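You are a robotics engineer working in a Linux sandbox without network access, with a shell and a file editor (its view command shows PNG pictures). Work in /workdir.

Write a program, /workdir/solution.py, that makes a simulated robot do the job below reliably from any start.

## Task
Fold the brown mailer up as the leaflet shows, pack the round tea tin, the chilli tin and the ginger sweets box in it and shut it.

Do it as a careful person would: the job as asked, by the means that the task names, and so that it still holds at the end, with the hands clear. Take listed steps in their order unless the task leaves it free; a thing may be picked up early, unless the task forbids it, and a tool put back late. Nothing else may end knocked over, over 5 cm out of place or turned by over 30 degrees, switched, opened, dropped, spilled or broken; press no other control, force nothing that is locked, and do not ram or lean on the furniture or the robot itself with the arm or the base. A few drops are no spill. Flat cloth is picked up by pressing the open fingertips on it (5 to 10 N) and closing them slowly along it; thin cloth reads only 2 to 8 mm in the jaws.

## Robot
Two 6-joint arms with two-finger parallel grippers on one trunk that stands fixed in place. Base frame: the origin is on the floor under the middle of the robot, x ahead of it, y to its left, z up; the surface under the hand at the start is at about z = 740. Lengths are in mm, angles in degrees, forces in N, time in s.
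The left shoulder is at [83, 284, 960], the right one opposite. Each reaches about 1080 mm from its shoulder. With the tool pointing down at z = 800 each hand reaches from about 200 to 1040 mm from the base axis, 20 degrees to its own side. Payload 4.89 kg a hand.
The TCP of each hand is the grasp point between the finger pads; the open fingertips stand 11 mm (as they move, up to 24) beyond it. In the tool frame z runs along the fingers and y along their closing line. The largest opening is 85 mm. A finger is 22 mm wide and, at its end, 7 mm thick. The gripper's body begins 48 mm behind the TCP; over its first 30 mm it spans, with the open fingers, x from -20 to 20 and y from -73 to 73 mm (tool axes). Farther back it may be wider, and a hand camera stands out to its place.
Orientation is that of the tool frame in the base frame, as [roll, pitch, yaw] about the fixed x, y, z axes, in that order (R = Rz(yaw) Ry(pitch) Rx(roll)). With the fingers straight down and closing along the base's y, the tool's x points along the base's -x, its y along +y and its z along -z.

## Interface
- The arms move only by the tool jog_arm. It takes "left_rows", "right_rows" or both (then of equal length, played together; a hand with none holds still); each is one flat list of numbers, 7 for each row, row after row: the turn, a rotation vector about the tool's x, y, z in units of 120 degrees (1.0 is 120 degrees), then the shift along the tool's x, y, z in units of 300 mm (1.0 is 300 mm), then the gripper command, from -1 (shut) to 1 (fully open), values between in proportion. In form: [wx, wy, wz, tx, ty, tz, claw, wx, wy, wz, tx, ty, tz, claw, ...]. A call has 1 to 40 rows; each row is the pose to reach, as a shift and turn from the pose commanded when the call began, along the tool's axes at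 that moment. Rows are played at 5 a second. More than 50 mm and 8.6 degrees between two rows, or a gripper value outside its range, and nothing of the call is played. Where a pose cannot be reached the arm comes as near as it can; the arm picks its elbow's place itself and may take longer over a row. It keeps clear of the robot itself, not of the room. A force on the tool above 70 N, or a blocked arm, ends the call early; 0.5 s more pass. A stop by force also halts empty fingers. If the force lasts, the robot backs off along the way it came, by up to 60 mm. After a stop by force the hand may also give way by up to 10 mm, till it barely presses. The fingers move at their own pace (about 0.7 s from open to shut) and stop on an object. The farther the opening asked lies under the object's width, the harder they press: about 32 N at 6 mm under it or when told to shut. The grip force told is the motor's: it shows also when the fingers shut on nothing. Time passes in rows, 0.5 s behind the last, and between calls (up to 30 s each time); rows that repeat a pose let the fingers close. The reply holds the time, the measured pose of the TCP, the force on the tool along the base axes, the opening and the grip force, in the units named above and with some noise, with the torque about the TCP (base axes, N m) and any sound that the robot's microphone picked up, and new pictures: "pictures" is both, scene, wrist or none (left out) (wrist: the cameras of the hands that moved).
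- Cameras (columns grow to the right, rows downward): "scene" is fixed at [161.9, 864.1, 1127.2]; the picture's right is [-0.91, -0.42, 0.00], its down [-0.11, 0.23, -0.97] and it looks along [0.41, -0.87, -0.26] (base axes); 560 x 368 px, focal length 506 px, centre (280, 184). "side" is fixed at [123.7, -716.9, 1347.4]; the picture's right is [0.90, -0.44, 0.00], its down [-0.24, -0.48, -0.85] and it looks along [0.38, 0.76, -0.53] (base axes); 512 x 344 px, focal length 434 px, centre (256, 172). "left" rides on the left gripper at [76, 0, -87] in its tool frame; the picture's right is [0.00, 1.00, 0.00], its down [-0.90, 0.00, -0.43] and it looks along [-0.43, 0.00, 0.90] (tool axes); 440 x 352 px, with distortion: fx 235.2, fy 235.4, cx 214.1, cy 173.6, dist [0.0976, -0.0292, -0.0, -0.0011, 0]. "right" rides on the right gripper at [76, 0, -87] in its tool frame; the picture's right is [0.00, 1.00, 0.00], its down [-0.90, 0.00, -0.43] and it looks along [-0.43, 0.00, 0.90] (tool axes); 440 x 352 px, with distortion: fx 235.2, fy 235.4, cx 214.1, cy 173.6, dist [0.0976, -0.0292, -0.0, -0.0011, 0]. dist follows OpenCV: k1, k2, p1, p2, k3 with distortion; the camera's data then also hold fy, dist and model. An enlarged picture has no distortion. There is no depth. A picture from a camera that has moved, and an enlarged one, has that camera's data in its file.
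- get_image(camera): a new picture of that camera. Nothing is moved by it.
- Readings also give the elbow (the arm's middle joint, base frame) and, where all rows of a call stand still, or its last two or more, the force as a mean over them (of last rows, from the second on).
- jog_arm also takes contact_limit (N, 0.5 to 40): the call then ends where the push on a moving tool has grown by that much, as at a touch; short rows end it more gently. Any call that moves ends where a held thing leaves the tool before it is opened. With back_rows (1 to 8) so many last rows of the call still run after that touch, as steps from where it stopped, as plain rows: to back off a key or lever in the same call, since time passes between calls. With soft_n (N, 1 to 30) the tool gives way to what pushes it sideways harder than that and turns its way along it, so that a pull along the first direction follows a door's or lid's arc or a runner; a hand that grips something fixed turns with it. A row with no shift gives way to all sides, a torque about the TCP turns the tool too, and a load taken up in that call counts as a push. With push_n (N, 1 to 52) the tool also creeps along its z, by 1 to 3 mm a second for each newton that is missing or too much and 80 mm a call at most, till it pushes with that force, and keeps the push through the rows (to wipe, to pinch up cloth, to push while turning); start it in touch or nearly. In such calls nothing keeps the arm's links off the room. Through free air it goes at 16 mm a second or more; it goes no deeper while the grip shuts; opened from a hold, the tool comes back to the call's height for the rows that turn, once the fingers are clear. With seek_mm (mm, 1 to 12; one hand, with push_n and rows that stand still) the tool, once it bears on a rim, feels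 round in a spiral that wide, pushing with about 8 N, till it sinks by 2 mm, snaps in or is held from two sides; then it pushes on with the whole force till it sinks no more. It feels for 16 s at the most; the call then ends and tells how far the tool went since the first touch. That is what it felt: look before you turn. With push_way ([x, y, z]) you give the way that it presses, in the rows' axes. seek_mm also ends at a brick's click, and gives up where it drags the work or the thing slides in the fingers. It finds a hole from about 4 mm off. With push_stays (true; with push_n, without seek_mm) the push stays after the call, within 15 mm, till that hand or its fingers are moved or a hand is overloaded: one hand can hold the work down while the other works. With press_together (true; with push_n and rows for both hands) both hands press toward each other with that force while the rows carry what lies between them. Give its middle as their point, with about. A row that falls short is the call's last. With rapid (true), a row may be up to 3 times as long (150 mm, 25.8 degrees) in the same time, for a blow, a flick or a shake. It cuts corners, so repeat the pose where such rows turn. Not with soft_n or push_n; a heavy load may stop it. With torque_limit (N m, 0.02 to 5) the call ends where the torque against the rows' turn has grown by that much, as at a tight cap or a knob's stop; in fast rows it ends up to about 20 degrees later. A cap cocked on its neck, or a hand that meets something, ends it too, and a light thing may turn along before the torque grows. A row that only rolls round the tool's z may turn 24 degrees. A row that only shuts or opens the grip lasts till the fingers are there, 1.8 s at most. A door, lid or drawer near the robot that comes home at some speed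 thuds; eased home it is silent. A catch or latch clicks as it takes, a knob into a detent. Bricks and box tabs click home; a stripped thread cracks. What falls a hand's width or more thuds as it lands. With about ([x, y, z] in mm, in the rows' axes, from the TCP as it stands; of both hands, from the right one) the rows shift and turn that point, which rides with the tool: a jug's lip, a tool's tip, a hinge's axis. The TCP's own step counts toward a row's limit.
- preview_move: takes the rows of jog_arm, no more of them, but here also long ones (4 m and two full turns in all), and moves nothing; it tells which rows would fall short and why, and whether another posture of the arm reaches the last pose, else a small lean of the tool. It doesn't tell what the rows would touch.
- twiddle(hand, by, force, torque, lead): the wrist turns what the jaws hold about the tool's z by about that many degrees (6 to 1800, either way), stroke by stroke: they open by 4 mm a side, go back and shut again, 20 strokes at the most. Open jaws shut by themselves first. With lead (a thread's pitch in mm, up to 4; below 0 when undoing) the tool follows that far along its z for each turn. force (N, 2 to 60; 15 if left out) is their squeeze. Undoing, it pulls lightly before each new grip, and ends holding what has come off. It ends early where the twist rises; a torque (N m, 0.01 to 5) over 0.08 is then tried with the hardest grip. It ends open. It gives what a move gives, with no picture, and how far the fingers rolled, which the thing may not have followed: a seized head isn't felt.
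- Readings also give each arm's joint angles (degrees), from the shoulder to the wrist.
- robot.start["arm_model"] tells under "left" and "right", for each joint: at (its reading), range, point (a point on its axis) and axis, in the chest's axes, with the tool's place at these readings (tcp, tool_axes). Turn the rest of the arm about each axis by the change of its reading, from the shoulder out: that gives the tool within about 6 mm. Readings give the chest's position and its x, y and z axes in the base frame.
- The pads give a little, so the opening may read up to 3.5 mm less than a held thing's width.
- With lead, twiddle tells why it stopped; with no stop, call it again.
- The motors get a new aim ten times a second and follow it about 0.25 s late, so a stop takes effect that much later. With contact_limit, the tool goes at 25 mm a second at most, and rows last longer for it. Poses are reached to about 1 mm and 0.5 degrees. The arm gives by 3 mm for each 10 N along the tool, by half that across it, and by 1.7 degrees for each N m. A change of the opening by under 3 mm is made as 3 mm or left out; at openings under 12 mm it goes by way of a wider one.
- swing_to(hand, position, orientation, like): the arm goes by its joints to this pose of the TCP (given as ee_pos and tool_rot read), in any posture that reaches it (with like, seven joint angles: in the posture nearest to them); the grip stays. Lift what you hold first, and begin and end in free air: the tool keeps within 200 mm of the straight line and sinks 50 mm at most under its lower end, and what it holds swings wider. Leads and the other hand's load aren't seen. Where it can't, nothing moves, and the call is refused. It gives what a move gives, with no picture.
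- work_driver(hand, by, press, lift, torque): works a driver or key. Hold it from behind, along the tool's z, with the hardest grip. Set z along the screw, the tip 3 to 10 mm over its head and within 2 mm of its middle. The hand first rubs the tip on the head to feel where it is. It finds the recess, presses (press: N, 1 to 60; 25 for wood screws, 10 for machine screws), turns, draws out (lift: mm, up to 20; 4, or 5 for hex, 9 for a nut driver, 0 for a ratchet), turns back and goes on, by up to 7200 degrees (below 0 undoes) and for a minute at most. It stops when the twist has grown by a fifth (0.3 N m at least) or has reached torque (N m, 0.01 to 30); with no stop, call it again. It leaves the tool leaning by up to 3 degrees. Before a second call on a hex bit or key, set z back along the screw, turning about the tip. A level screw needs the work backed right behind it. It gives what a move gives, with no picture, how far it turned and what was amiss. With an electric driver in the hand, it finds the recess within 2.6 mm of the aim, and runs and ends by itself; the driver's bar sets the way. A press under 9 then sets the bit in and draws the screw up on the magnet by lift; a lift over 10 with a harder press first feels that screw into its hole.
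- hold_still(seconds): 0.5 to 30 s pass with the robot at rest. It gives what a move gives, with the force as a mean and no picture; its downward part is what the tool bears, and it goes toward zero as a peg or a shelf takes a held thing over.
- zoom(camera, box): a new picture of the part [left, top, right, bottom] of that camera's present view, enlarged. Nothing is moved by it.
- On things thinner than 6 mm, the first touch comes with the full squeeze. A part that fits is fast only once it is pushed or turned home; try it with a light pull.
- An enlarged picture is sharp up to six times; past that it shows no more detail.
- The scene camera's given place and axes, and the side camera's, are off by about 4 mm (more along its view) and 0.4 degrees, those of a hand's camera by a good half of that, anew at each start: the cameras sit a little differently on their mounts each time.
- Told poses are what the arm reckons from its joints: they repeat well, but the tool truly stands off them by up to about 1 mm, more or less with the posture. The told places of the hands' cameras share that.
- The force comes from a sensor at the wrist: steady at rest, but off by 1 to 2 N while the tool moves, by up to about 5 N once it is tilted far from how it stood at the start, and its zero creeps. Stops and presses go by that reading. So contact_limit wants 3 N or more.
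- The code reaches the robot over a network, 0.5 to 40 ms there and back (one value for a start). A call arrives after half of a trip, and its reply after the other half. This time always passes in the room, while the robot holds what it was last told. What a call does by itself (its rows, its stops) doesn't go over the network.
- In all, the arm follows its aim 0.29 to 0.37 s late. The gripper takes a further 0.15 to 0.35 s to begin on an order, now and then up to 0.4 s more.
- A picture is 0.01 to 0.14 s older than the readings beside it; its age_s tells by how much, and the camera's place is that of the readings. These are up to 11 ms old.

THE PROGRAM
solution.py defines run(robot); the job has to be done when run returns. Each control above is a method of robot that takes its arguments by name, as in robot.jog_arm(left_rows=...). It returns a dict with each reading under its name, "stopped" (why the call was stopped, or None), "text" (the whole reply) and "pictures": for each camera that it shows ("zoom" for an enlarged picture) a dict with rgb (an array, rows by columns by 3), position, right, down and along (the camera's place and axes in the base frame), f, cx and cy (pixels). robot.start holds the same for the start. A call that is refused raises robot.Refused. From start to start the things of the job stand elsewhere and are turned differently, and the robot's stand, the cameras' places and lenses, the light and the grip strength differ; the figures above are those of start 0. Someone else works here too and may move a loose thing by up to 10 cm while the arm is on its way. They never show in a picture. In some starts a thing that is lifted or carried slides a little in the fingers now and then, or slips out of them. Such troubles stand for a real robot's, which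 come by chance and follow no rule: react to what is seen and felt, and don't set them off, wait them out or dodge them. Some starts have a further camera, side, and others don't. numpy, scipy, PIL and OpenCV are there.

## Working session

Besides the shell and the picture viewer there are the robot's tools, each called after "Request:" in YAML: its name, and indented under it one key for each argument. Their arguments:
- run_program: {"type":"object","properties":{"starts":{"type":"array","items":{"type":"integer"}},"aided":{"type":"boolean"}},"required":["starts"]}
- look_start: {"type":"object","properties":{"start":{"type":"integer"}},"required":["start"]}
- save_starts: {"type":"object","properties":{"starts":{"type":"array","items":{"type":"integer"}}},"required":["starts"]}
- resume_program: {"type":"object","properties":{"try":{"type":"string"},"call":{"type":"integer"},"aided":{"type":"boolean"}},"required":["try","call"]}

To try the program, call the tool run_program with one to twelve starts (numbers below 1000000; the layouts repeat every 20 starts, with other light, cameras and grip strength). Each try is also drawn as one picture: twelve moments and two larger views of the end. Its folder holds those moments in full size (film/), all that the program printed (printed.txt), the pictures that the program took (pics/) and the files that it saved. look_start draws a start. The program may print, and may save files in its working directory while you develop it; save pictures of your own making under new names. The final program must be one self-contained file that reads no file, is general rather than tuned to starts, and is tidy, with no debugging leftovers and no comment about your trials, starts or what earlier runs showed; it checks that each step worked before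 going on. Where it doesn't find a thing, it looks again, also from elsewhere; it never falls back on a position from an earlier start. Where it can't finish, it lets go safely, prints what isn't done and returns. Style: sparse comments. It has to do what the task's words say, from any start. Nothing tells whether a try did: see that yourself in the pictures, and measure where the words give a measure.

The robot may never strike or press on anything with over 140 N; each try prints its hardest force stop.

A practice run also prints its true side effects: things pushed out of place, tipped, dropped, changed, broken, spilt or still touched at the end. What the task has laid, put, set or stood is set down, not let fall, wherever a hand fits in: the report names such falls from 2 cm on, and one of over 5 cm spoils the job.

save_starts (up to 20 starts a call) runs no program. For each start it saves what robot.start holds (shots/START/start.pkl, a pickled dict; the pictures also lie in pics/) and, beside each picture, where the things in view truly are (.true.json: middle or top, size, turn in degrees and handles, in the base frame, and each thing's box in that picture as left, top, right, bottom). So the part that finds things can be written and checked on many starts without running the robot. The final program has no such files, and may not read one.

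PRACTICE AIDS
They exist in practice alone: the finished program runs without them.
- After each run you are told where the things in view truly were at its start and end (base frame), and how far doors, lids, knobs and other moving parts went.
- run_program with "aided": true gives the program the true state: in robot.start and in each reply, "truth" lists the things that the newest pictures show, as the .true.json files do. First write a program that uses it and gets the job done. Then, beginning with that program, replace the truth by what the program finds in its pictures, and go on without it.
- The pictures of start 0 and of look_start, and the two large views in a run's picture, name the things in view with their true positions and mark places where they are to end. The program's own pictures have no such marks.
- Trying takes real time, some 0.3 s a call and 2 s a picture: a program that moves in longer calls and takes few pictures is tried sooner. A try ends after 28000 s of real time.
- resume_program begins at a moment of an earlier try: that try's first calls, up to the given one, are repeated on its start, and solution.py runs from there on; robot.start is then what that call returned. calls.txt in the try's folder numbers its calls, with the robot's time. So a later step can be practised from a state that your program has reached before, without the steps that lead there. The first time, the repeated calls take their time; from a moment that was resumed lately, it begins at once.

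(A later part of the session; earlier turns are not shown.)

Request:
run_program:
  starts: [18]
  aided: true

```text
start 18: the program ran to its end; ended at 212 s after 71 calls; force stops 0; side effects: parcel is still touched; picture: runs/027_start18/film.png
truly, at the start (base frame, mm): brown mailer middle [460.0, -147.0, 741.0], turned -88.0 degrees; round tea tin middle [468.0, 153.0, 751.0], turned 128.0 degrees; brown mailer inside top [464.0, -147.0, 743.0], turned -88.0 degrees; chilli tin middle [572.0, 208.0, 752.0], turned 128.0 degrees; ginger sweets box middle [619.0, 106.0, 750.0], turned -68.0 degrees; brown mailer right back ear middle [546.0, -253.0, 741.0], turned to 0.0 degrees (shut 90.0, open 0.0); brown mailer right lid wing middle [629.0, -240.0, 741.0], turned to 0.0 degrees (shut 90.0, open 0.0); brown mailer right outer wall middle [464.0, -265.0, 741.0], turned to -0.0 degrees (shut 90.0, open 0.0); brown mailer right wall top middle [465.0, -298.0, 741.0], turned to 0.0 degrees (shut 90.0, open 0.0); brown mailer right inner wall middle [467.0, -330.0, 741.0], turned to 0.0 degrees (shut 90.0, open 0.0); brown mailer back wall middle [543.0, -144.0, 741.0], turned to -0.0 degrees (shut 90.0, open 0.0); brown mailer lid middle [625.0, -141.0, 741.0], turned to -0.0 degrees (shut 90.0, open 0.0); brown mailer right front ear middle [382.0, -259.0, 741.0], turned to -0.0 degrees (shut 90.0, open 0.0); brown mailer tuck flap middle [703.0, -138.0, 741.0], turned to -0.0 degrees (shut 90.0, open 0.0); brown mailer front wall middle [377.0, -150.0, 741.0], turned to 0.0 degrees (shut 90.0, open 0.0); mailer leaflet middle [864.0, -226.0, 873.0], turned -85.0 degrees
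truly, at the end (base frame, mm): brown mailer middle [473.0, -147.0, 741.0], turned -91.0 degrees; round tea tin middle [468.0, 153.0, 751.0], turned 128.0 degrees; brown mailer inside top [477.0, -147.0, 743.0], turned -91.0 degrees; chilli tin middle [572.0, 208.0, 752.0], turned 128.0 degrees; ginger sweets box middle [619.0, 106.0, 750.0], turned -68.0 degrees; brown mailer left outer wall middle [474.0, -29.0, 742.0], turned to 0.2 degrees (shut 90.0, open 0.0); brown mailer back wall middle [527.0, -148.0, 771.0], turned to 89.8 degrees (shut 90.0, open 0.0); brown mailer front wall middle [393.0, -146.0, 755.0], turned to 26.7 degrees (shut 90.0, open 0.0); brown mailer left back ear middle [537.0, -41.0, 770.0], turned to -22.7 degrees (shut 90.0, open 0.0); brown mailer left front ear middle [395.0, -38.0, 754.0], turned to -0.9 degrees (shut 90.0, open 0.0); brown mailer left wall top middle [475.0, 3.0, 742.0], turned to 0.9 degrees (shut 90.0, open 0.0); brown mailer right lid wing middle [526.0, -247.0, 853.0], turned to 0.3 degrees (shut 90.0, open 0.0); brown mailer right inner wall middle [471.0, -330.0, 743.0], turned to 0.0 degrees (shut 90.0, open 0.0); brown mailer right wall top middle [471.0, -298.0, 742.0], turned to 0.9 degrees (shut 90.0, open 0.0); brown mailer lid middle [528.0, -148.0, 853.0], turned to -0.6 degrees (shut 90.0, open 0.0); brown mailer left lid wing middle [529.0, -49.0, 853.0], turned to 0.9 degrees (shut 90.0, open 0.0)
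truly, parts that move: brown mailer right back ear turns from 90 (shut) to 0 (open) degrees: 0 at the start, -46.3 to 0.4 on the way, -25.1 at the end; brown mailer right lid wing turns from 90 (shut) to 0 (open) degrees: 0 at the start, 0 to 0.3 on the way, 0.3 at the end; brown mailer right outer wall turns from 90 (shut) to 0 (open) degrees: -0 at the start, -0.7 to 1.6 on the way, 0.5 at the end; brown mailer right wall top turns from 90 (shut) to 0 (open) degrees: 0 at the start, 0 to 1 on the way, 0.9 at the end; brown mailer right inner wall turns from 90 (shut) to 0 (open) degrees: 0 at the start, 0 to 0 on the way, 0 at the end; brown mailer back wall turns from 90 (shut) to 0 (open) degrees: -0 at the start, -0 to 152.6 on the way, 89.8 at the end; brown mailer lid turns from 90 (shut) to 0 (open) degrees: -0 at the start, -2.4 to 13.7 on the way, -0.6 at the end; brown mailer right front ear turns from 90 (shut) to 0 (open) degrees: -0 at the start, -1.5 to -0 on the way, -1.5 at the end
```

```bash
cd /workdir && ./L | cut -c1-220 && ./M 4 0.7
```

```text
/workdir/runs/027_start18
-- pin t=4
   feel: cmd 4.0 f 4.1 -> 2.8, real 1.9
   feel: cmd 8.0 f 3.3 -> 6.7, real 6.1
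-- lift t=18
[12] up | l [18.6 94.6 6.1] e[0.1 2.8 9.6] F[-1.7 -0.8 20.4] w0 | r [35.4 40.2 153.8] e[0.4 0.1 1.8] F[-0.1 -3.6 3.2] w50
   <14 rest> box [0.3 7.0 24.0] yaw -0 tilt 24, back 24, front 16, Router 2
-- regrasp t=27
[16] grasp | l [18.7 94.6 6.1] e[0.2 2.9 9.6] F[-2.3 -1.4 20.6] w0 | r [35.3 18.3 137.7] e[0.3 -0.8 0.9] F[0.0 -2.3 0.8] w3
[17] 92 | l [18.7 94.6 6.0] e[0.2 2.9 9.5] F[-1.1 -2.3 20.8] w0 | r [35.3 65.4 143.7] e[0.3 -0.1 5.4] F[1.4 -1.7 12.9] w3
-- unpin t=33
[18] unpinned | l [-229.9 -9.9 220.3] e[0.1 -0.1 0.3] F[-0.3 0.8 -0.5] w0 | r [35.3 65.9 143.8] e[0.3 0.5 5.5] F[1.7 -0.7 12.8] w3
-- over t=38
[19] a 136 | r [35.0 153.4 103.9] e[-0.0 1.1 2.8] F[-1.2 3.0 9.0] w3
   <20 over> box [0.4 92.0 39.0] yaw -0 tilt 136, back 136, front -8, Router -1
[21] back | r [35.6 22.7 143.1] e[0.5 0.2 -0.3] F[0.1 -0.4 -0.9] w3
-- lay t=43
[22] flat | r [34.8 -51.2 36.5] e[-0.2 0.7 1.2] F[0.3 -0.8 2.7] w3
[23] flat | r [34.9 -53.0 36.6] e[-0.1 0.8 1.3] F[0.3 0.6 3.2] w3
   <24 flat> box [0.0 1.0 1.0] yaw -0 tilt 0, back 60, front 89
MARK back 24
-- backpush t=48
   <29 behind> box [-1.0 27.1 2.0] yaw 2 tilt 0, back 119, Lfront ear -2, Llid wing -6, Ltop 1, lid -2
[30] top | l [-130.1 0.6 7.2] e[0.0 0.7 7.1] F[-2.0 -2.7 18.9] w62 | r [30.0 18.3 38.1] e[0.0 5.3 8.2] F[0.4 10.6 17.0] w0
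[31] held | l [-130.1 0.7 7.1] e[0.0 0.8 7.0] F[-1.5 -2.6 18.8] w62 | r [29.9 13.9 32.3] e[-0.1 1.2 2.4] F[-0.2 3.4 4.9] w0
   <32 bover> box [1.6 17.0 2.0] yaw -2 tilt 0, back 153, front 45, Lback ear -46, Lfront ear -2, Llid wing 1, Ltop 1, lid 6, Rback ear -46
-- frontpush t=98
[34] top | l [-129.8 0.8 7.4] e[0.4 0.8 7.3] F[-1.0 -1.7 18.1] w62 | r [29.7 -12.8 30.4] e[-0.2 0.0 0.2] F[-0.1 -0.4 0.1] w0
[35] held | l [-129.8 1.0 7.4] e[0.4 1.0 7.3] F[-0.8 -1.3 17.9] w62 | r [29.7 -12.9 30.4] e[-0.2 -0.1 0.2] F[-0.0 -0.4 0.0] w0
   <36 fover> box [1.7 18.0 2.0] yaw -2 tilt 0, back 92, front 45, Lback ear -25, Lfront ear -2, Llid wing 1, Ltop 1, lid 2
   <39 walls> box [1.7 18.0 2.0] yaw -2 tilt 0, front 45, Lback ear -25, Lfront ear -2, Llid wing 1, Ltop 1, lid 2
MARK walls 39
[40] grip | r [35.3 -53.4 35.1] e[0.2 0.7 -0.4] F[-0.0 -0.2 -0.1] w0
-- carry t=144
MARK carried 42
   <43 loc> box [48.0 22.0 1.0] yaw 1 tilt 0, back 91, front 38, Lback ear -25, Lfront ear -2, Llid wing 1, Ltop 1, lid 1
-- hold t=150
-- ear-1+1 t=155
[48] ear | l [-56.5 34.2 13.2] e[-0.0 0.2 -0.2] F[-1.5 0.5 0.3] w0 | r [131.1 0.7 6.8] e[0.9 0.7 6.8] F[0.4 -1.7 22.5] w62
   <49 ear> box [1.0 -0.0 1.0] yaw 0 tilt 0, back 91, Lback ear -27, Llid wing 1, Ltop 1, Rback ear -25, Rtop 1
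   <51 earrel> box [1.0 -0.0 1.0] yaw 0 tilt 0, Lback ear -27, Llid wing 1, Ltop 1, Rback ear -25, Rtop 1
-- ear-1-1 t=169
[53] ear | l [-56.1 -32.2 9.3] e[0.6 0.9 -0.6] F[-0.6 -0.5 -0.3] w0 | r [131.1 0.7 6.7] e[0.9 0.7 6.7] F[0.4 -1.3 22.2] w62
   <54 ear> box [1.0 -0.0 1.0] yaw 0 tilt 0, back 91, front 27, Lback ear -27, Lfront ear -2, Ltop 1, Rback ear -25, Rtop 1
   <56 earrel> box [1.0 -0.0 1.0] yaw 0 tilt 0, Lfront ear -2, Llid wing 1, Ltop 1, Rback ear -25, Rtop 1
MARK lears 58
   <59 loc> box [1.0 -0.0 2.0] yaw 0 tilt 0, Lback ear -27, Llid wing 1, Ltop 1, Rback ear -25, Rtop 1
-- hold t=184
-- ear+1+1 t=188
[63] ear | l [-40.7 -7.6 6.7] e[-0.8 1.4 9.6] F[-7.5 -3.5 22.9] w0 | r [56.9 34.3 13.8] e[0.3 0.3 0.4] F[0.7 -0.9 -0.3] w0
   <64 ear> box [-2.0 0.0 1.0] yaw -2 tilt 0, back 90, front 27, Lback ear -23, Lfront ear -2, Ltop 1, lid -1, Rback ear -25, Rtop 1
   <66 earrel> box [-2.0 1.0 1.0] yaw -2 tilt 0, back 90, front 27, Lback ear -23, Lfront ear -2, Ltop 1, lid -1, Rback ear -25, Rtop 1
-- ear+1-1 t=202
[68] ear | l [-40.2 -7.3 6.7] e[-0.4 1.7 9.6] F[-5.1 -3.3 22.8] w0 | r [56.5 -31.5 10.3] e[-0.1 1.6 0.4] F[0.4 0.1 0.3] w0
   <69 ear> box [-2.0 1.0 1.0] yaw -2 tilt 0, back 90, front 27, Lback ear -23, Lfront ear -1, Ltop 1, lid -1, Rback ear -25, Rfront ear -2, Rtop 1
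   <71 earrel> box [-2.0 1.0 1.0] yaw -2 tilt 0, back 90, front 27, Lback ear -23, Lfront ear -1, Llid wing 1, Ltop 1, lid -1, Rtop 1
MARK rears 71
```

```bash
cd /workdir; ls; cat lib.py; cat steps.py; cat exp.py
```

```text
L
M
exp.py
geo.py
h.py
kin.py
lay.py
lib.py
mock.py
model.py
mont.py
pics
rect.py
res.pkl
runs
shots
solution.py
start0
steps.py
t1.py
t2.py
t3.py
t4.py
t5.py
t6.py
t7.py
tab.py
v
import numpy as np, pickle, time, json, os
from scipy.spatial.transform import Rotation as Rot
from PIL import Image
np.set_printoptions(precision=1, suppress=True, linewidth=200, formatter={'float': lambda x: '%.1f' % x})
MOCK = globals().get('MOCK', False)
_log = open('log.txt', 'a') if not MOCK else None
if _log:
    import builtins
    def print(*a): builtins.print(*a, file=_log, flush=True)
A = lambda *v: np.array(v, float)
def rx(a): return Rot.from_euler('x', a, degrees=True).as_matrix()
def ry(a): return Rot.from_euler('y', a, degrees=True).as_matrix()
def rz(a): return Rot.from_euler('z', a, degrees=True).as_matrix()
def sind(a): return np.sin(np.radians(a))
def cosd(a): return np.cos(np.radians(a))
def tool(cam, lean=0, tilt=0):
    """Fingers down, camera toward azimuth cam, then the body leant by tilt toward azimuth lean."""
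    return rz(lean) @ ry(tilt) @ rz(cam - lean) @ np.diag([1., -1, -1])
def reach(w):
    return 11 + np.sqrt(57.5**2 - (37 - (85 - w) / 2)**2) - 44
class P:
    def __init__(s, p, R, w): s.p, s.R, s.w = np.array(p, float), np.array(R, float), float(w)
    def __add__(s, d): return P(s.p + d, s.R, s.w)
    def open(s, w): return P(s.p, s.R, w)
    def tip(s, x=0, y=0, z=0): return s.p + s.R @ A(x, y, reach(s.w) + z)
def at(p, R, w=0, x=0, y=0, z=0):
    return P(np.array(p, float) - R @ A(x, y, reach(w) + z), R, w)
def mix(a, b, t):
    v = Rot.from_matrix(a.R.T @ b.R).as_rotvec()
    return P(a.p + (b.p - a.p) * t, a.R @ Rot.from_rotvec(v * t).as_matrix(), a.w + (b.w - a.w) * t)
def nrows(a, b, v, om):
    return int(np.ceil(max(np.linalg.norm(b.p - a.p) / v, np.degrees(Rot.from_matrix(a.R.T @ b.R).magnitude()) / om, 1e-3)))
class Bot:
    def __init__(s, robot):
        s.robot = robot; s.r = robot.start; s.cmd = {}; s.n = 0
        s.c, s.M = np.zeros(3), np.eye(3)
        for h in ('left', 'right'): s.sync(h); s.cmd[h].w = min(85, max(0, s.r[h + '_opening']))
    def setframe(s, c, yaw): s.c, s.M, s.yaw = A(c[0], c[1], 740), rz(yaw), yaw
    def meas(s, h): return P(s.r[h + '_ee_pos'], Rot.from_euler('xyz', s.r[h + '_tool_rot'], degrees=True).as_matrix(), s.r[h + '_opening'])
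    def sync(s, h):
        w = s.cmd[h].w if h in s.cmd else 85
        s.cmd[h] = s.meas(h).open(w)
    def W(s, q): return P(s.c + s.M @ q.p, s.M @ q.R, q.w)
    def Lc(s, q): return P(s.M.T @ (q.p - s.c), s.M.T @ q.R, q.w)
    def now(s, h): return s.Lc(s.cmd[h])
    def real(s, h): return s.Lc(s.meas(h))
    def force(s, h): return s.M.T @ np.array(s.r[h + '_force'])
    def rows(s, h, seq):
        c = s.cmd[h]; out = []
        for q in seq:
            out += list(Rot.from_matrix(c.R.T @ q.R).as_rotvec(degrees=True) / 120) + list(c.R.T @ (q.p - c.p) / 300) + [min(1, max(-1, q.w / 42.5 - 1))]
        return [float(x) for x in out]
    def go(s, left=None, right=None, v=30, om=7, **kw):
        ways = {h: [s.W(q) for q in (w if isinstance(w, list) else [w])] for h, w in (('left', left), ('right', right)) if w is not None}
        n = max(len(w) for w in ways.values())
        seq = {h: [] for h in ways}; last = {h: s.cmd[h] for h in ways}
        for i in range(n):
            nxt = {h: w[min(i, len(w) - 1)] for h, w in ways.items()}
            k = max(nrows(last[h], nxt[h], v, om) for h in ways)
            for h in ways: seq[h] += [mix(last[h], nxt[h], j / k) for j in range(1, k + 1)]
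            last = nxt
        n = len(next(iter(seq.values())))
        for i in range(0, n, 40):
            s.r = s.robot.jog_arm(**{h + '_rows': s.rows(h, q[i:i + 40]) for h, q in seq.items()}, **kw); s.n += 1
            for h in seq: s.cmd[h] = seq[h][i:i + 40][-1]
            extra = [l for l in s.r['text'].split('\n') if not l.startswith(('time', 'left_', 'right_', 'chest', 'left joints', 'right joints', 'stops so far'))]
            if not MOCK and (extra or s.r["stopped"]) and "as was asked" not in s.r["text"]: print('  [%d]' % s.n, extra or s.r['stopped'])
            if s.r['stopped'] or 'out of reach' in s.r['text']:
                for h in s.cmd:
                    if s.r['stopped'] or h + ' hand out of reach' in s.r['text']: s.sync(h)
                return False
        return True
    def wait(s, t=0.5): s.r = s.robot.hold_still(seconds=t); s.n += 1
    def stage(s, tag):
        if MOCK: s.robot.tag = tag
        else: print('--', tag, 't=%.0f' % s.r['time'])
    def mark(s, tag):
        if MOCK: return
        pickle.dump(dict(n=s.n, cmd={h: (q.p, q.R, q.w) for h, q in s.cmd.items()}, c=s.c, yaw=s.yaw), open('mark_%s.pkl' % tag, 'wb')); print('MARK', tag, s.n)
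    def load(s, run, tag):
        d = pickle.load(open('/workdir/runs/%s/mark_%s.pkl' % (run, tag), 'rb'))
        s.n = d['n']; s.cmd = {h: P(*q) for h, q in d['cmd'].items()}; s.setframe(d['c'], d['yaw'])
    def show(s, tag='', hands='lr'):
        if MOCK: return
        print('[%d] %s' % (s.n, tag), *['| %s %s e%s F%s w%.0f' % (h[0], s.real(h).tip(), s.real(h).p - s.now(h).p, s.force(h), s.r[h + '_opening']) for h in ('left', 'right') if h[0] in hands])
    def campose(s, cam):
        if cam in ('left', 'right'):
            q = s.meas(cam); ax = lambda *v: q.R @ A(*v)
            return dict(position=q.p + ax(76, 0, -87), right=ax(0, 1, 0), down=ax(-.9028, 0, -.4301), along=ax(-.4301, 0, .9028), f=235, cx=214, cy=174, size=(440, 352))
        p = s.fixed[cam]; return p
    def snap(s, cam, tag, p=(0, 0, 30), size=300):
        if MOCK: return
        c = s.campose(cam); d = s.c + s.M @ A(*p) - c['position']; z = d @ c['along']
        u, v = c['f'] * d @ c['right'] / z + c['cx'], c['f'] * d @ c['down'] / z + c['cy']
        Wd, Ht = c['size']; a = min(Wd / 2, c['f'] * size / z / 2); b = a * Ht / Wd
        u = min(max(u, a), Wd - a); v = min(max(v, b), Ht - b)
        r = s.robot.zoom(camera=cam, box=[int(u - a), int(v - b), int(u + a), int(v + b)]); s.n += 1
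        os.makedirs('s', exist_ok=True)
        Image.fromarray(r['pictures']['zoom']['rgb']).save('s/%03d_%s_%s.png' % (s.n, tag, cam))
        s.truth = {t['name']: t for t in r.get('truth', [])}
        o = []
        for k, t in sorted(s.truth.items()):
            if 'now' in t: o.append('%s %.0f' % (k[13:].replace('right ', 'R').replace('left ', 'L').replace(' wall', '').replace('wall ', ''), t['now']))
            elif k == 'brown mailer': o.insert(0, 'box %s yaw %.0f tilt %s' % (s.M.T @ (A(*t['centre']) - s.c), t['yaw'] - s.yaw, t['tilt']))
        print('   <%d %s>' % (s.n, tag), ', '.join(x for x in o if not x.endswith((' 0', ' -0')) or x.startswith('box')))
        return r
def setup(robot, start):
    b = Bot(robot)
    d = pickle.load(open('/workdir/shots/%d/start.pkl' % start, 'rb'))
    b.fixed = {k: dict(p, size=p['rgb'].shape[1::-1]) for k, p in d['pictures'].items() if k in ('scene', 'side')}
    T = {}
    for k in d['pictures']:
        for t in json.load(open('/workdir/shots/%d/pics/000_%s.true.json' % (start, k)))['things']: T[t['name']] = t
    c = A(*T['brown mailer']['centre']); v = A(*T['brown mailer tuck flap']['centre']) - c
    b.setframe(c, np.degrees(np.arctan2(v[1], v[0])) - 90); b.T = T
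    return b
def relocate(b, cam='scene', tag='loc'):
    if MOCK: return
    b.snap(cam, tag, (0, 0, 40), 420)
    if 'brown mailer' not in b.truth: print('no truth'); return
    t = b.truth['brown mailer']; ax = [v for k, v in b.truth.items() if k.endswith(('front wall', 'back wall'))]
    yaw = t['yaw'] + 180 * round((b.yaw - t['yaw']) / 180)
    b.setframe(t['centre'], yaw)
def ang(b, name): return b.truth['brown mailer ' + name]['now']
HAND = {1: 'right', -1: 'left'}
OUT = {1: 0, -1: 180}
def up(q, z): return q + A(0, 0, z)
def home(s): return at((s * 230, -10, 190), tool(OUT[s], OUT[s], 15), 0)
def wall_grip(a, f, w=0, pre=0, yh=56):
    d = a + f
    return at((35, yh - (108 - pre) * cosd(a) - 34 * cosd(d), 1.5 + (108 - pre) * sind(a) + 34 * sind(d)), tool(0, 90, d - 90), w)
def back_wall(b, top=136, hold=0):
    b.stage('pin')
    H = lambda z: at((15, 95, z), tool(225, 135, 44), 0, y=6.5)
    F = lambda y, z, w=50: at((35, y, z), tool(0, 270, 6), w, y=w / 2)
    b.go(left=[H(90), H(14)], right=[F(-120, 120), F(-120, 12)])
    b.go(left=H(-8), right=F(-120, 2), v=5)
    z0 = 2.6 - feel(b, 'right', F(-120, 2), A(0, 0, -1), k=3.3)
    y0 = -118 + feel(b, 'right', F(-118, z0), A(0, 1, 0), k=2.5) + 166.7
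    def arc(a, out=0):
        r = 166.7 - np.interp(a, [0, 8, 25, 50, 80], [2, 3, 4, 6, 13]) + out
        return F(y0 - r * cosd(a), z0 + r * sind(a))
    b.stage('lift')
    b.go(right=[arc(a) for a in np.arange(0, 76, 3)], v=15); b.show('up')
    b.go(right=[arc(a, np.interp(a, [25, 35, 70], [25, 8, 0])) for a in np.arange(69, 20, -6)])
    b.snap('scene', 'rest', (0, 0, 80), 400)
    b.stage('regrasp')
    b.go(right=[F(y0 - 166.7 * cosd(a), 166.7 * sind(a) - np.interp(a, [26, 45], [10, 24]), np.interp(a, [45, 70], [50, 25])) for a in np.arange(26, 73, 4)])
    b.go(right=[wall_grip(70, 20, 20)] + [wall_grip(70, 20)] * 4); b.show('grasp')
    b.go(right=[wall_grip(76, 16, pre=1.5), wall_grip(82, 12, pre=3), wall_grip(88, 9, pre=4.5), wall_grip(92, 8, pre=4.5)]); b.show('92')
    b.stage('unpin')
    b.go(left=[H(20), H(40) + A(-40, 30, 0), H(150) + A(-160, 30, 0), up(home(-1), 30)]); b.show('unpinned')
    b.stage('over')
    K = lambda a: wall_grip(a, np.interp(a, [92, 130], [8, -8]), pre=np.interp(a, [92, 140], [4.5, 3]))
    b.go(right=[K(a) for a in np.arange(96, top, 5)] + [K(top)] * 3); b.show('a %d' % top, 'r')
    b.snap('scene', 'over', (0, 0, 80), 400)
    if hold: b.wait(hold); b.show('held', 'r')
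    b.go(right=[wall_grip(a, np.interp(a, [110, 130], [3, -8]), pre=np.interp(a, [90, 110, 140], [-4, 0, 3])) for a in np.arange(top - 6, 74, -6)]); b.show('back', 'r')
    b.stage('lay')
    b.go(right=[wall_grip(a, np.interp(a, [0, 70], [90, 5]), pre=np.interp(a, [0, 20, 55, 70], [0, 1, 1, -2])) for a in np.arange(70, -1, -5)]); b.show('flat', 'r')
    b.go(right=[wall_grip(0, 90, yh=54)] * 2); b.show('flat', 'r')
    b.snap('scene', 'flat', (0, 0, 80), 400)
def press(b, s, p, lean=30, w=0, z=-5):
    H = lambda z: at((p[0], p[1], z), tool(OUT[s], OUT[s], lean), w, x=11)
    b.go(**{HAND[s]: [H(110), H(14)]}); b.go(**{HAND[s]: H(z)}, v=5)
def unpress(b, s):
    q = b.now(HAND[s]); w = q.w + 8 if q.w else 0; b.go(**{HAND[s]: [up(q, 20).open(w), up(q, 115).open(w)]})
TIP = np.array([(i * x, j * y, z) for x, y, z in ((11, 6.5, 0), (7, 13, -6.5)) for i in (1, -1) for j in (1, -1)])
def poke(c, n, R):
    """Shut fingers whose foremost corner along n lies in the plane through c, their lowest corner at c's height."""
    k = TIP @ R.T
    return at(A(*c) - n * (k @ n).max() - A(0, 0, k[:, 2].min()), R)
def ear_pose(s, t, e):
    r = np.interp(e, [30, 60], [38, 33])
    d, n = A(s * cosd(e), -t * sind(e), 0), A(-s * sind(e), -t * cosd(e), 0)
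    R = rx(np.interp(e, [10, 100], [0, 19])) @ ry(s * np.interp(e, [35, 130], [45, 8])) if t > 0 else rx(np.interp(e, [0, 90], [4, 0])) @ ry(s * 8)
    return poke(A(s * 85, t * 55, 9) + r * d - 1.5 * n, n, R @ tool(270))
def ears(b, s, top=165):
    h = HAND[s]
    for t in (1, -1):
        b.stage('ear%+d%+d' % (s, t))
        q = ear_pose(s, t, -25); away = [q + A(s * 50, -70, 90), q + A(s * 50, 0, 70)] if t > 0 else [up(q, 75)]
        b.go(**{h: away + [q]})
        b.go(**{h: [ear_pose(s, t, e) for e in np.arange(-15, top, 10)] + [ear_pose(s, t, top)] * 3}); b.show('ear')
        b.snap('scene', 'ear', (s * 60, 0, 30), 300)
        q = ear_pose(s, t, 65)
        b.go(**{h: [ear_pose(s, t, e) for e in np.arange(top - 15, 65, -15)] + [q, q + A(s * 50, 0, 75)]})
        b.snap('scene', 'earrel', (s * 60, 0, 30), 300)
def u2(a): return A(cosd(a), sind(a))
def chain(al, be, r):
    return A(88, 1.5) + 59.3 * u2(al) + 6.7 * u2((al + be) / 2) + r * u2(be) + 1.5 * u2(be - 90)
def roll_pose(s, al, be, r, w=47):
    k = np.array([(-13, 6.5), (-6.5, 0), (0, 0)]); n = u2(be + 90); c = chain(al, be, r)
    p = c - A(-3, 0) - n * ((k - (-3, 0)) @ n).max()
    return at((s * p[0], -4, p[1]), tool(270), w, y=s * w / 2)
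def lift_side(b, s, top=72):
    h = HAND[s]; b.stage('side%+d' % s)
    F = lambda x, z: at((s * x, 0, z), tool(270, OUT[s], 6), 47, y=-s * 23.5)
    b.go(**{h: [F(219, 90), F(219, 10)]})
    z0 = 2.6 - feel(b, h, F(219, 2), A(0, 0, -1), k=3.3)
    x0 = 217 - feel(b, h, F(217, z0), A(-s, 0, 0), k=2.5) - 123
    def arc(a, out=0):
        r = 123 - np.interp(a, [0, 4, 40], [1.5, 2.8, 4.5]) + out
        return F(x0 + r * cosd(a), z0 + r * sind(a))
    for lo, hi in ((0, 20), (20, 45), (45, top)): b.go(**{h: [arc(x) for x in np.arange(lo, hi + .1, 2.5)] + [arc(hi)] * 2}, v=10); b.show('s %d' % hi); b.snap('scene', 'sup', (s * 100, 0, 50), 350)
    b.go(**{h: [arc(a, np.interp(a, [20, 35, top], [22, 8, 0])) for a in np.arange(top - 6, 20, -6)]})
    b.snap('scene', 'srest', (s * 100, 0, 50), 350)
def roll(b, s):
    h = HAND[s]; b.stage('roll%+d' % s)
    q = roll_pose(s, 20, 25, 45) + A(s * 22, 0, 0)
    b.go(**{h: [up(b.now(h), 50), up(q, 60), q]})
    b.go(**{h: [roll_pose(s, a, a + 8, 42) for a in np.arange(24, 85, 6)] + [roll_pose(s, 86, 98, 42)] * 2}); b.show('upright')
    b.snap('scene', 'upright', (s * 70, 0, 50), 300)
    for be in (130, 160, 190):
        b.go(**{h: [roll_pose(s, 88, x, 40) for x in np.arange(be - 25, be + 1, 5)] + [roll_pose(s, 88, be, 40)]}); b.show('be %d' % be)
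        b.snap('scene', 'be%d' % be, (s * 70, 0, 50), 300)
    D = lambda z, w=47: at((s * 91, -4, z), tool(270), w, y=-s * w / 2)
    for z in (45, 30, 16):
        b.go(**{h: [D(z)] * 2}, v=8); b.show('z %d' % z); b.snap('scene', 'z%d' % z, (s * 70, 0, 50), 300)
    b.mark('down%+d' % s)
    for w in (38, 29, 20, 14, 8, 0):
        b.go(**{h: [D(16, w)] * 3}); b.show('w %d' % w)
    b.snap('scene', 'pinch', (s * 70, 0, 50), 300)
def carry(b, c, yaw):
    b.stage('carry'); q = b.now('right'); b.setframe(c, yaw)
    b.go(right=[up(q, 1), q, q], v=15, om=4)
def wall_push(t, a, r, tilt):
    """Shut fingers against the outside of the back (t = 1) or front (t = -1) wall, folded by a."""
    R = tool(0, 90 * t, tilt); n = A(0, -t * sind(a), cosd(a)); k = TIP @ R.T
    return at(A(30, t * (54 + r * cosd(a)), 1.5 + r * sind(a)) - n * (1.5 + (k @ n).max()), R)
def overfold(b, top=150, hold=30):
    b.stage('backpush')
    b.go(right=[wall_grip(0, 90, 30, yh=54)] * 3 + [wall_grip(0, 90, 30, yh=54) + A(0, -15, 70)])
    press(b, -1, (-140, 0), 25, 60)
    B = lambda a, r=50: wall_push(1, a, r, np.interp(a, [95, 140], [38, 8]))
    b.go(right=[at((30, -20, 260), tool(0)), at((30, 200, 250), tool(0)), wall_push(1, 48, 205, 10), wall_push(1, 62, 200, 20), wall_push(1, 76, 200, 30), B(90, 200), B(92, 125), B(95)])
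    b.snap('scene', 'behind', (0, 0, 80), 400)
    b.go(right=[B(a) for a in np.arange(100, top, 8)] + [B(top)] * 2); b.show('top')
    b.wait(hold); b.show('held'); b.snap('scene', 'bover', (0, 0, 60), 400)
    b.go(right=[B(a) for a in np.arange(top - 8, 90, -8)] + [B(85) + A(0, 15, 0), B(85, 150) + A(0, 25, 0), at((30, 120, 260), tool(0))])
    b.stage('frontpush')
    F = lambda a, r=50: wall_push(-1, a, r, 5)
    b.go(right=[at((30, -40, 260), tool(0)), at((30, -125, 100), tool(0)), at((30, -125, 18), tool(0))] + [F(a) + A(0, -6, -10) for a in (45, 55)] + [F(a) for a in np.arange(70, top, 8)] + [F(top)] * 2); b.show('top')
    b.wait(hold); b.show('held'); b.snap('scene', 'fover', (0, 0, 60), 400)
    b.go(right=[F(a) for a in np.arange(top - 8, 68, -8)] + [up(F(70), 50)])
    unpress(b, -1)
    b.snap('scene', 'walls', (0, 0, 60), 400)
def grip_front(b):
    G = lambda w, z=0: wall_grip(0, 90, w, yh=54) + A(0, 0, z)
    b.go(right=[G(30, 65)] * 2 + [G(30)] + [G(0)] * 5); b.show('grip', 'r')
def drop_front(b):
    G = lambda w, z=0: wall_grip(0, 90, w, yh=54) + A(0, 0, z)
    b.go(right=[G(30)] * 4 + [G(30, 65), home(1)])
def feel(b, h, q, way, step=2., tries=8, k=3.0):
    """Step from q along way until something resists; returns how far off it lay and leaves the hand there."""
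    b.go(**{h: [q] * 3}, v=8); f0 = b.force(h)
    if MOCK: return 3.
    for i in range(1, tries + 1):
        b.go(**{h: [q + way * step * i] * 3}); f = (f0 - b.force(h)) @ way
        if f > 2.5:
            d = (b.real(h).p - q.p) @ way; print('   feel: cmd %.1f f %.1f -> %.1f, real %.1f' % (step * i, f, step * i - f / k, d))
            return step * i - f / k
def whole(b):
    b.go(left=home(-1), right=home(1))
    back_wall(b); b.mark('back'); overfold(b); b.mark('walls')
    grip_front(b); carry(b, (450, -100), -90); drop_front(b); b.mark('carried')
    relocate(b)
    b.stage('hold'); press(b, 1, (140, 0), 25, 60); b.go(left=home(-1)); ears(b, -1); unpress(b, 1); b.go(right=home(1), left=home(-1)); b.mark('lears')
    relocate(b)
    b.stage('hold'); press(b, -1, (-50, -9), 22, z=-7); ears(b, 1); b.mark('rears')
    if MOCK: lift_side(b, 1); b.mark('rlift'); roll(b, 1)
def run(robot):
    b = setup(robot, 18); whole(b)
```

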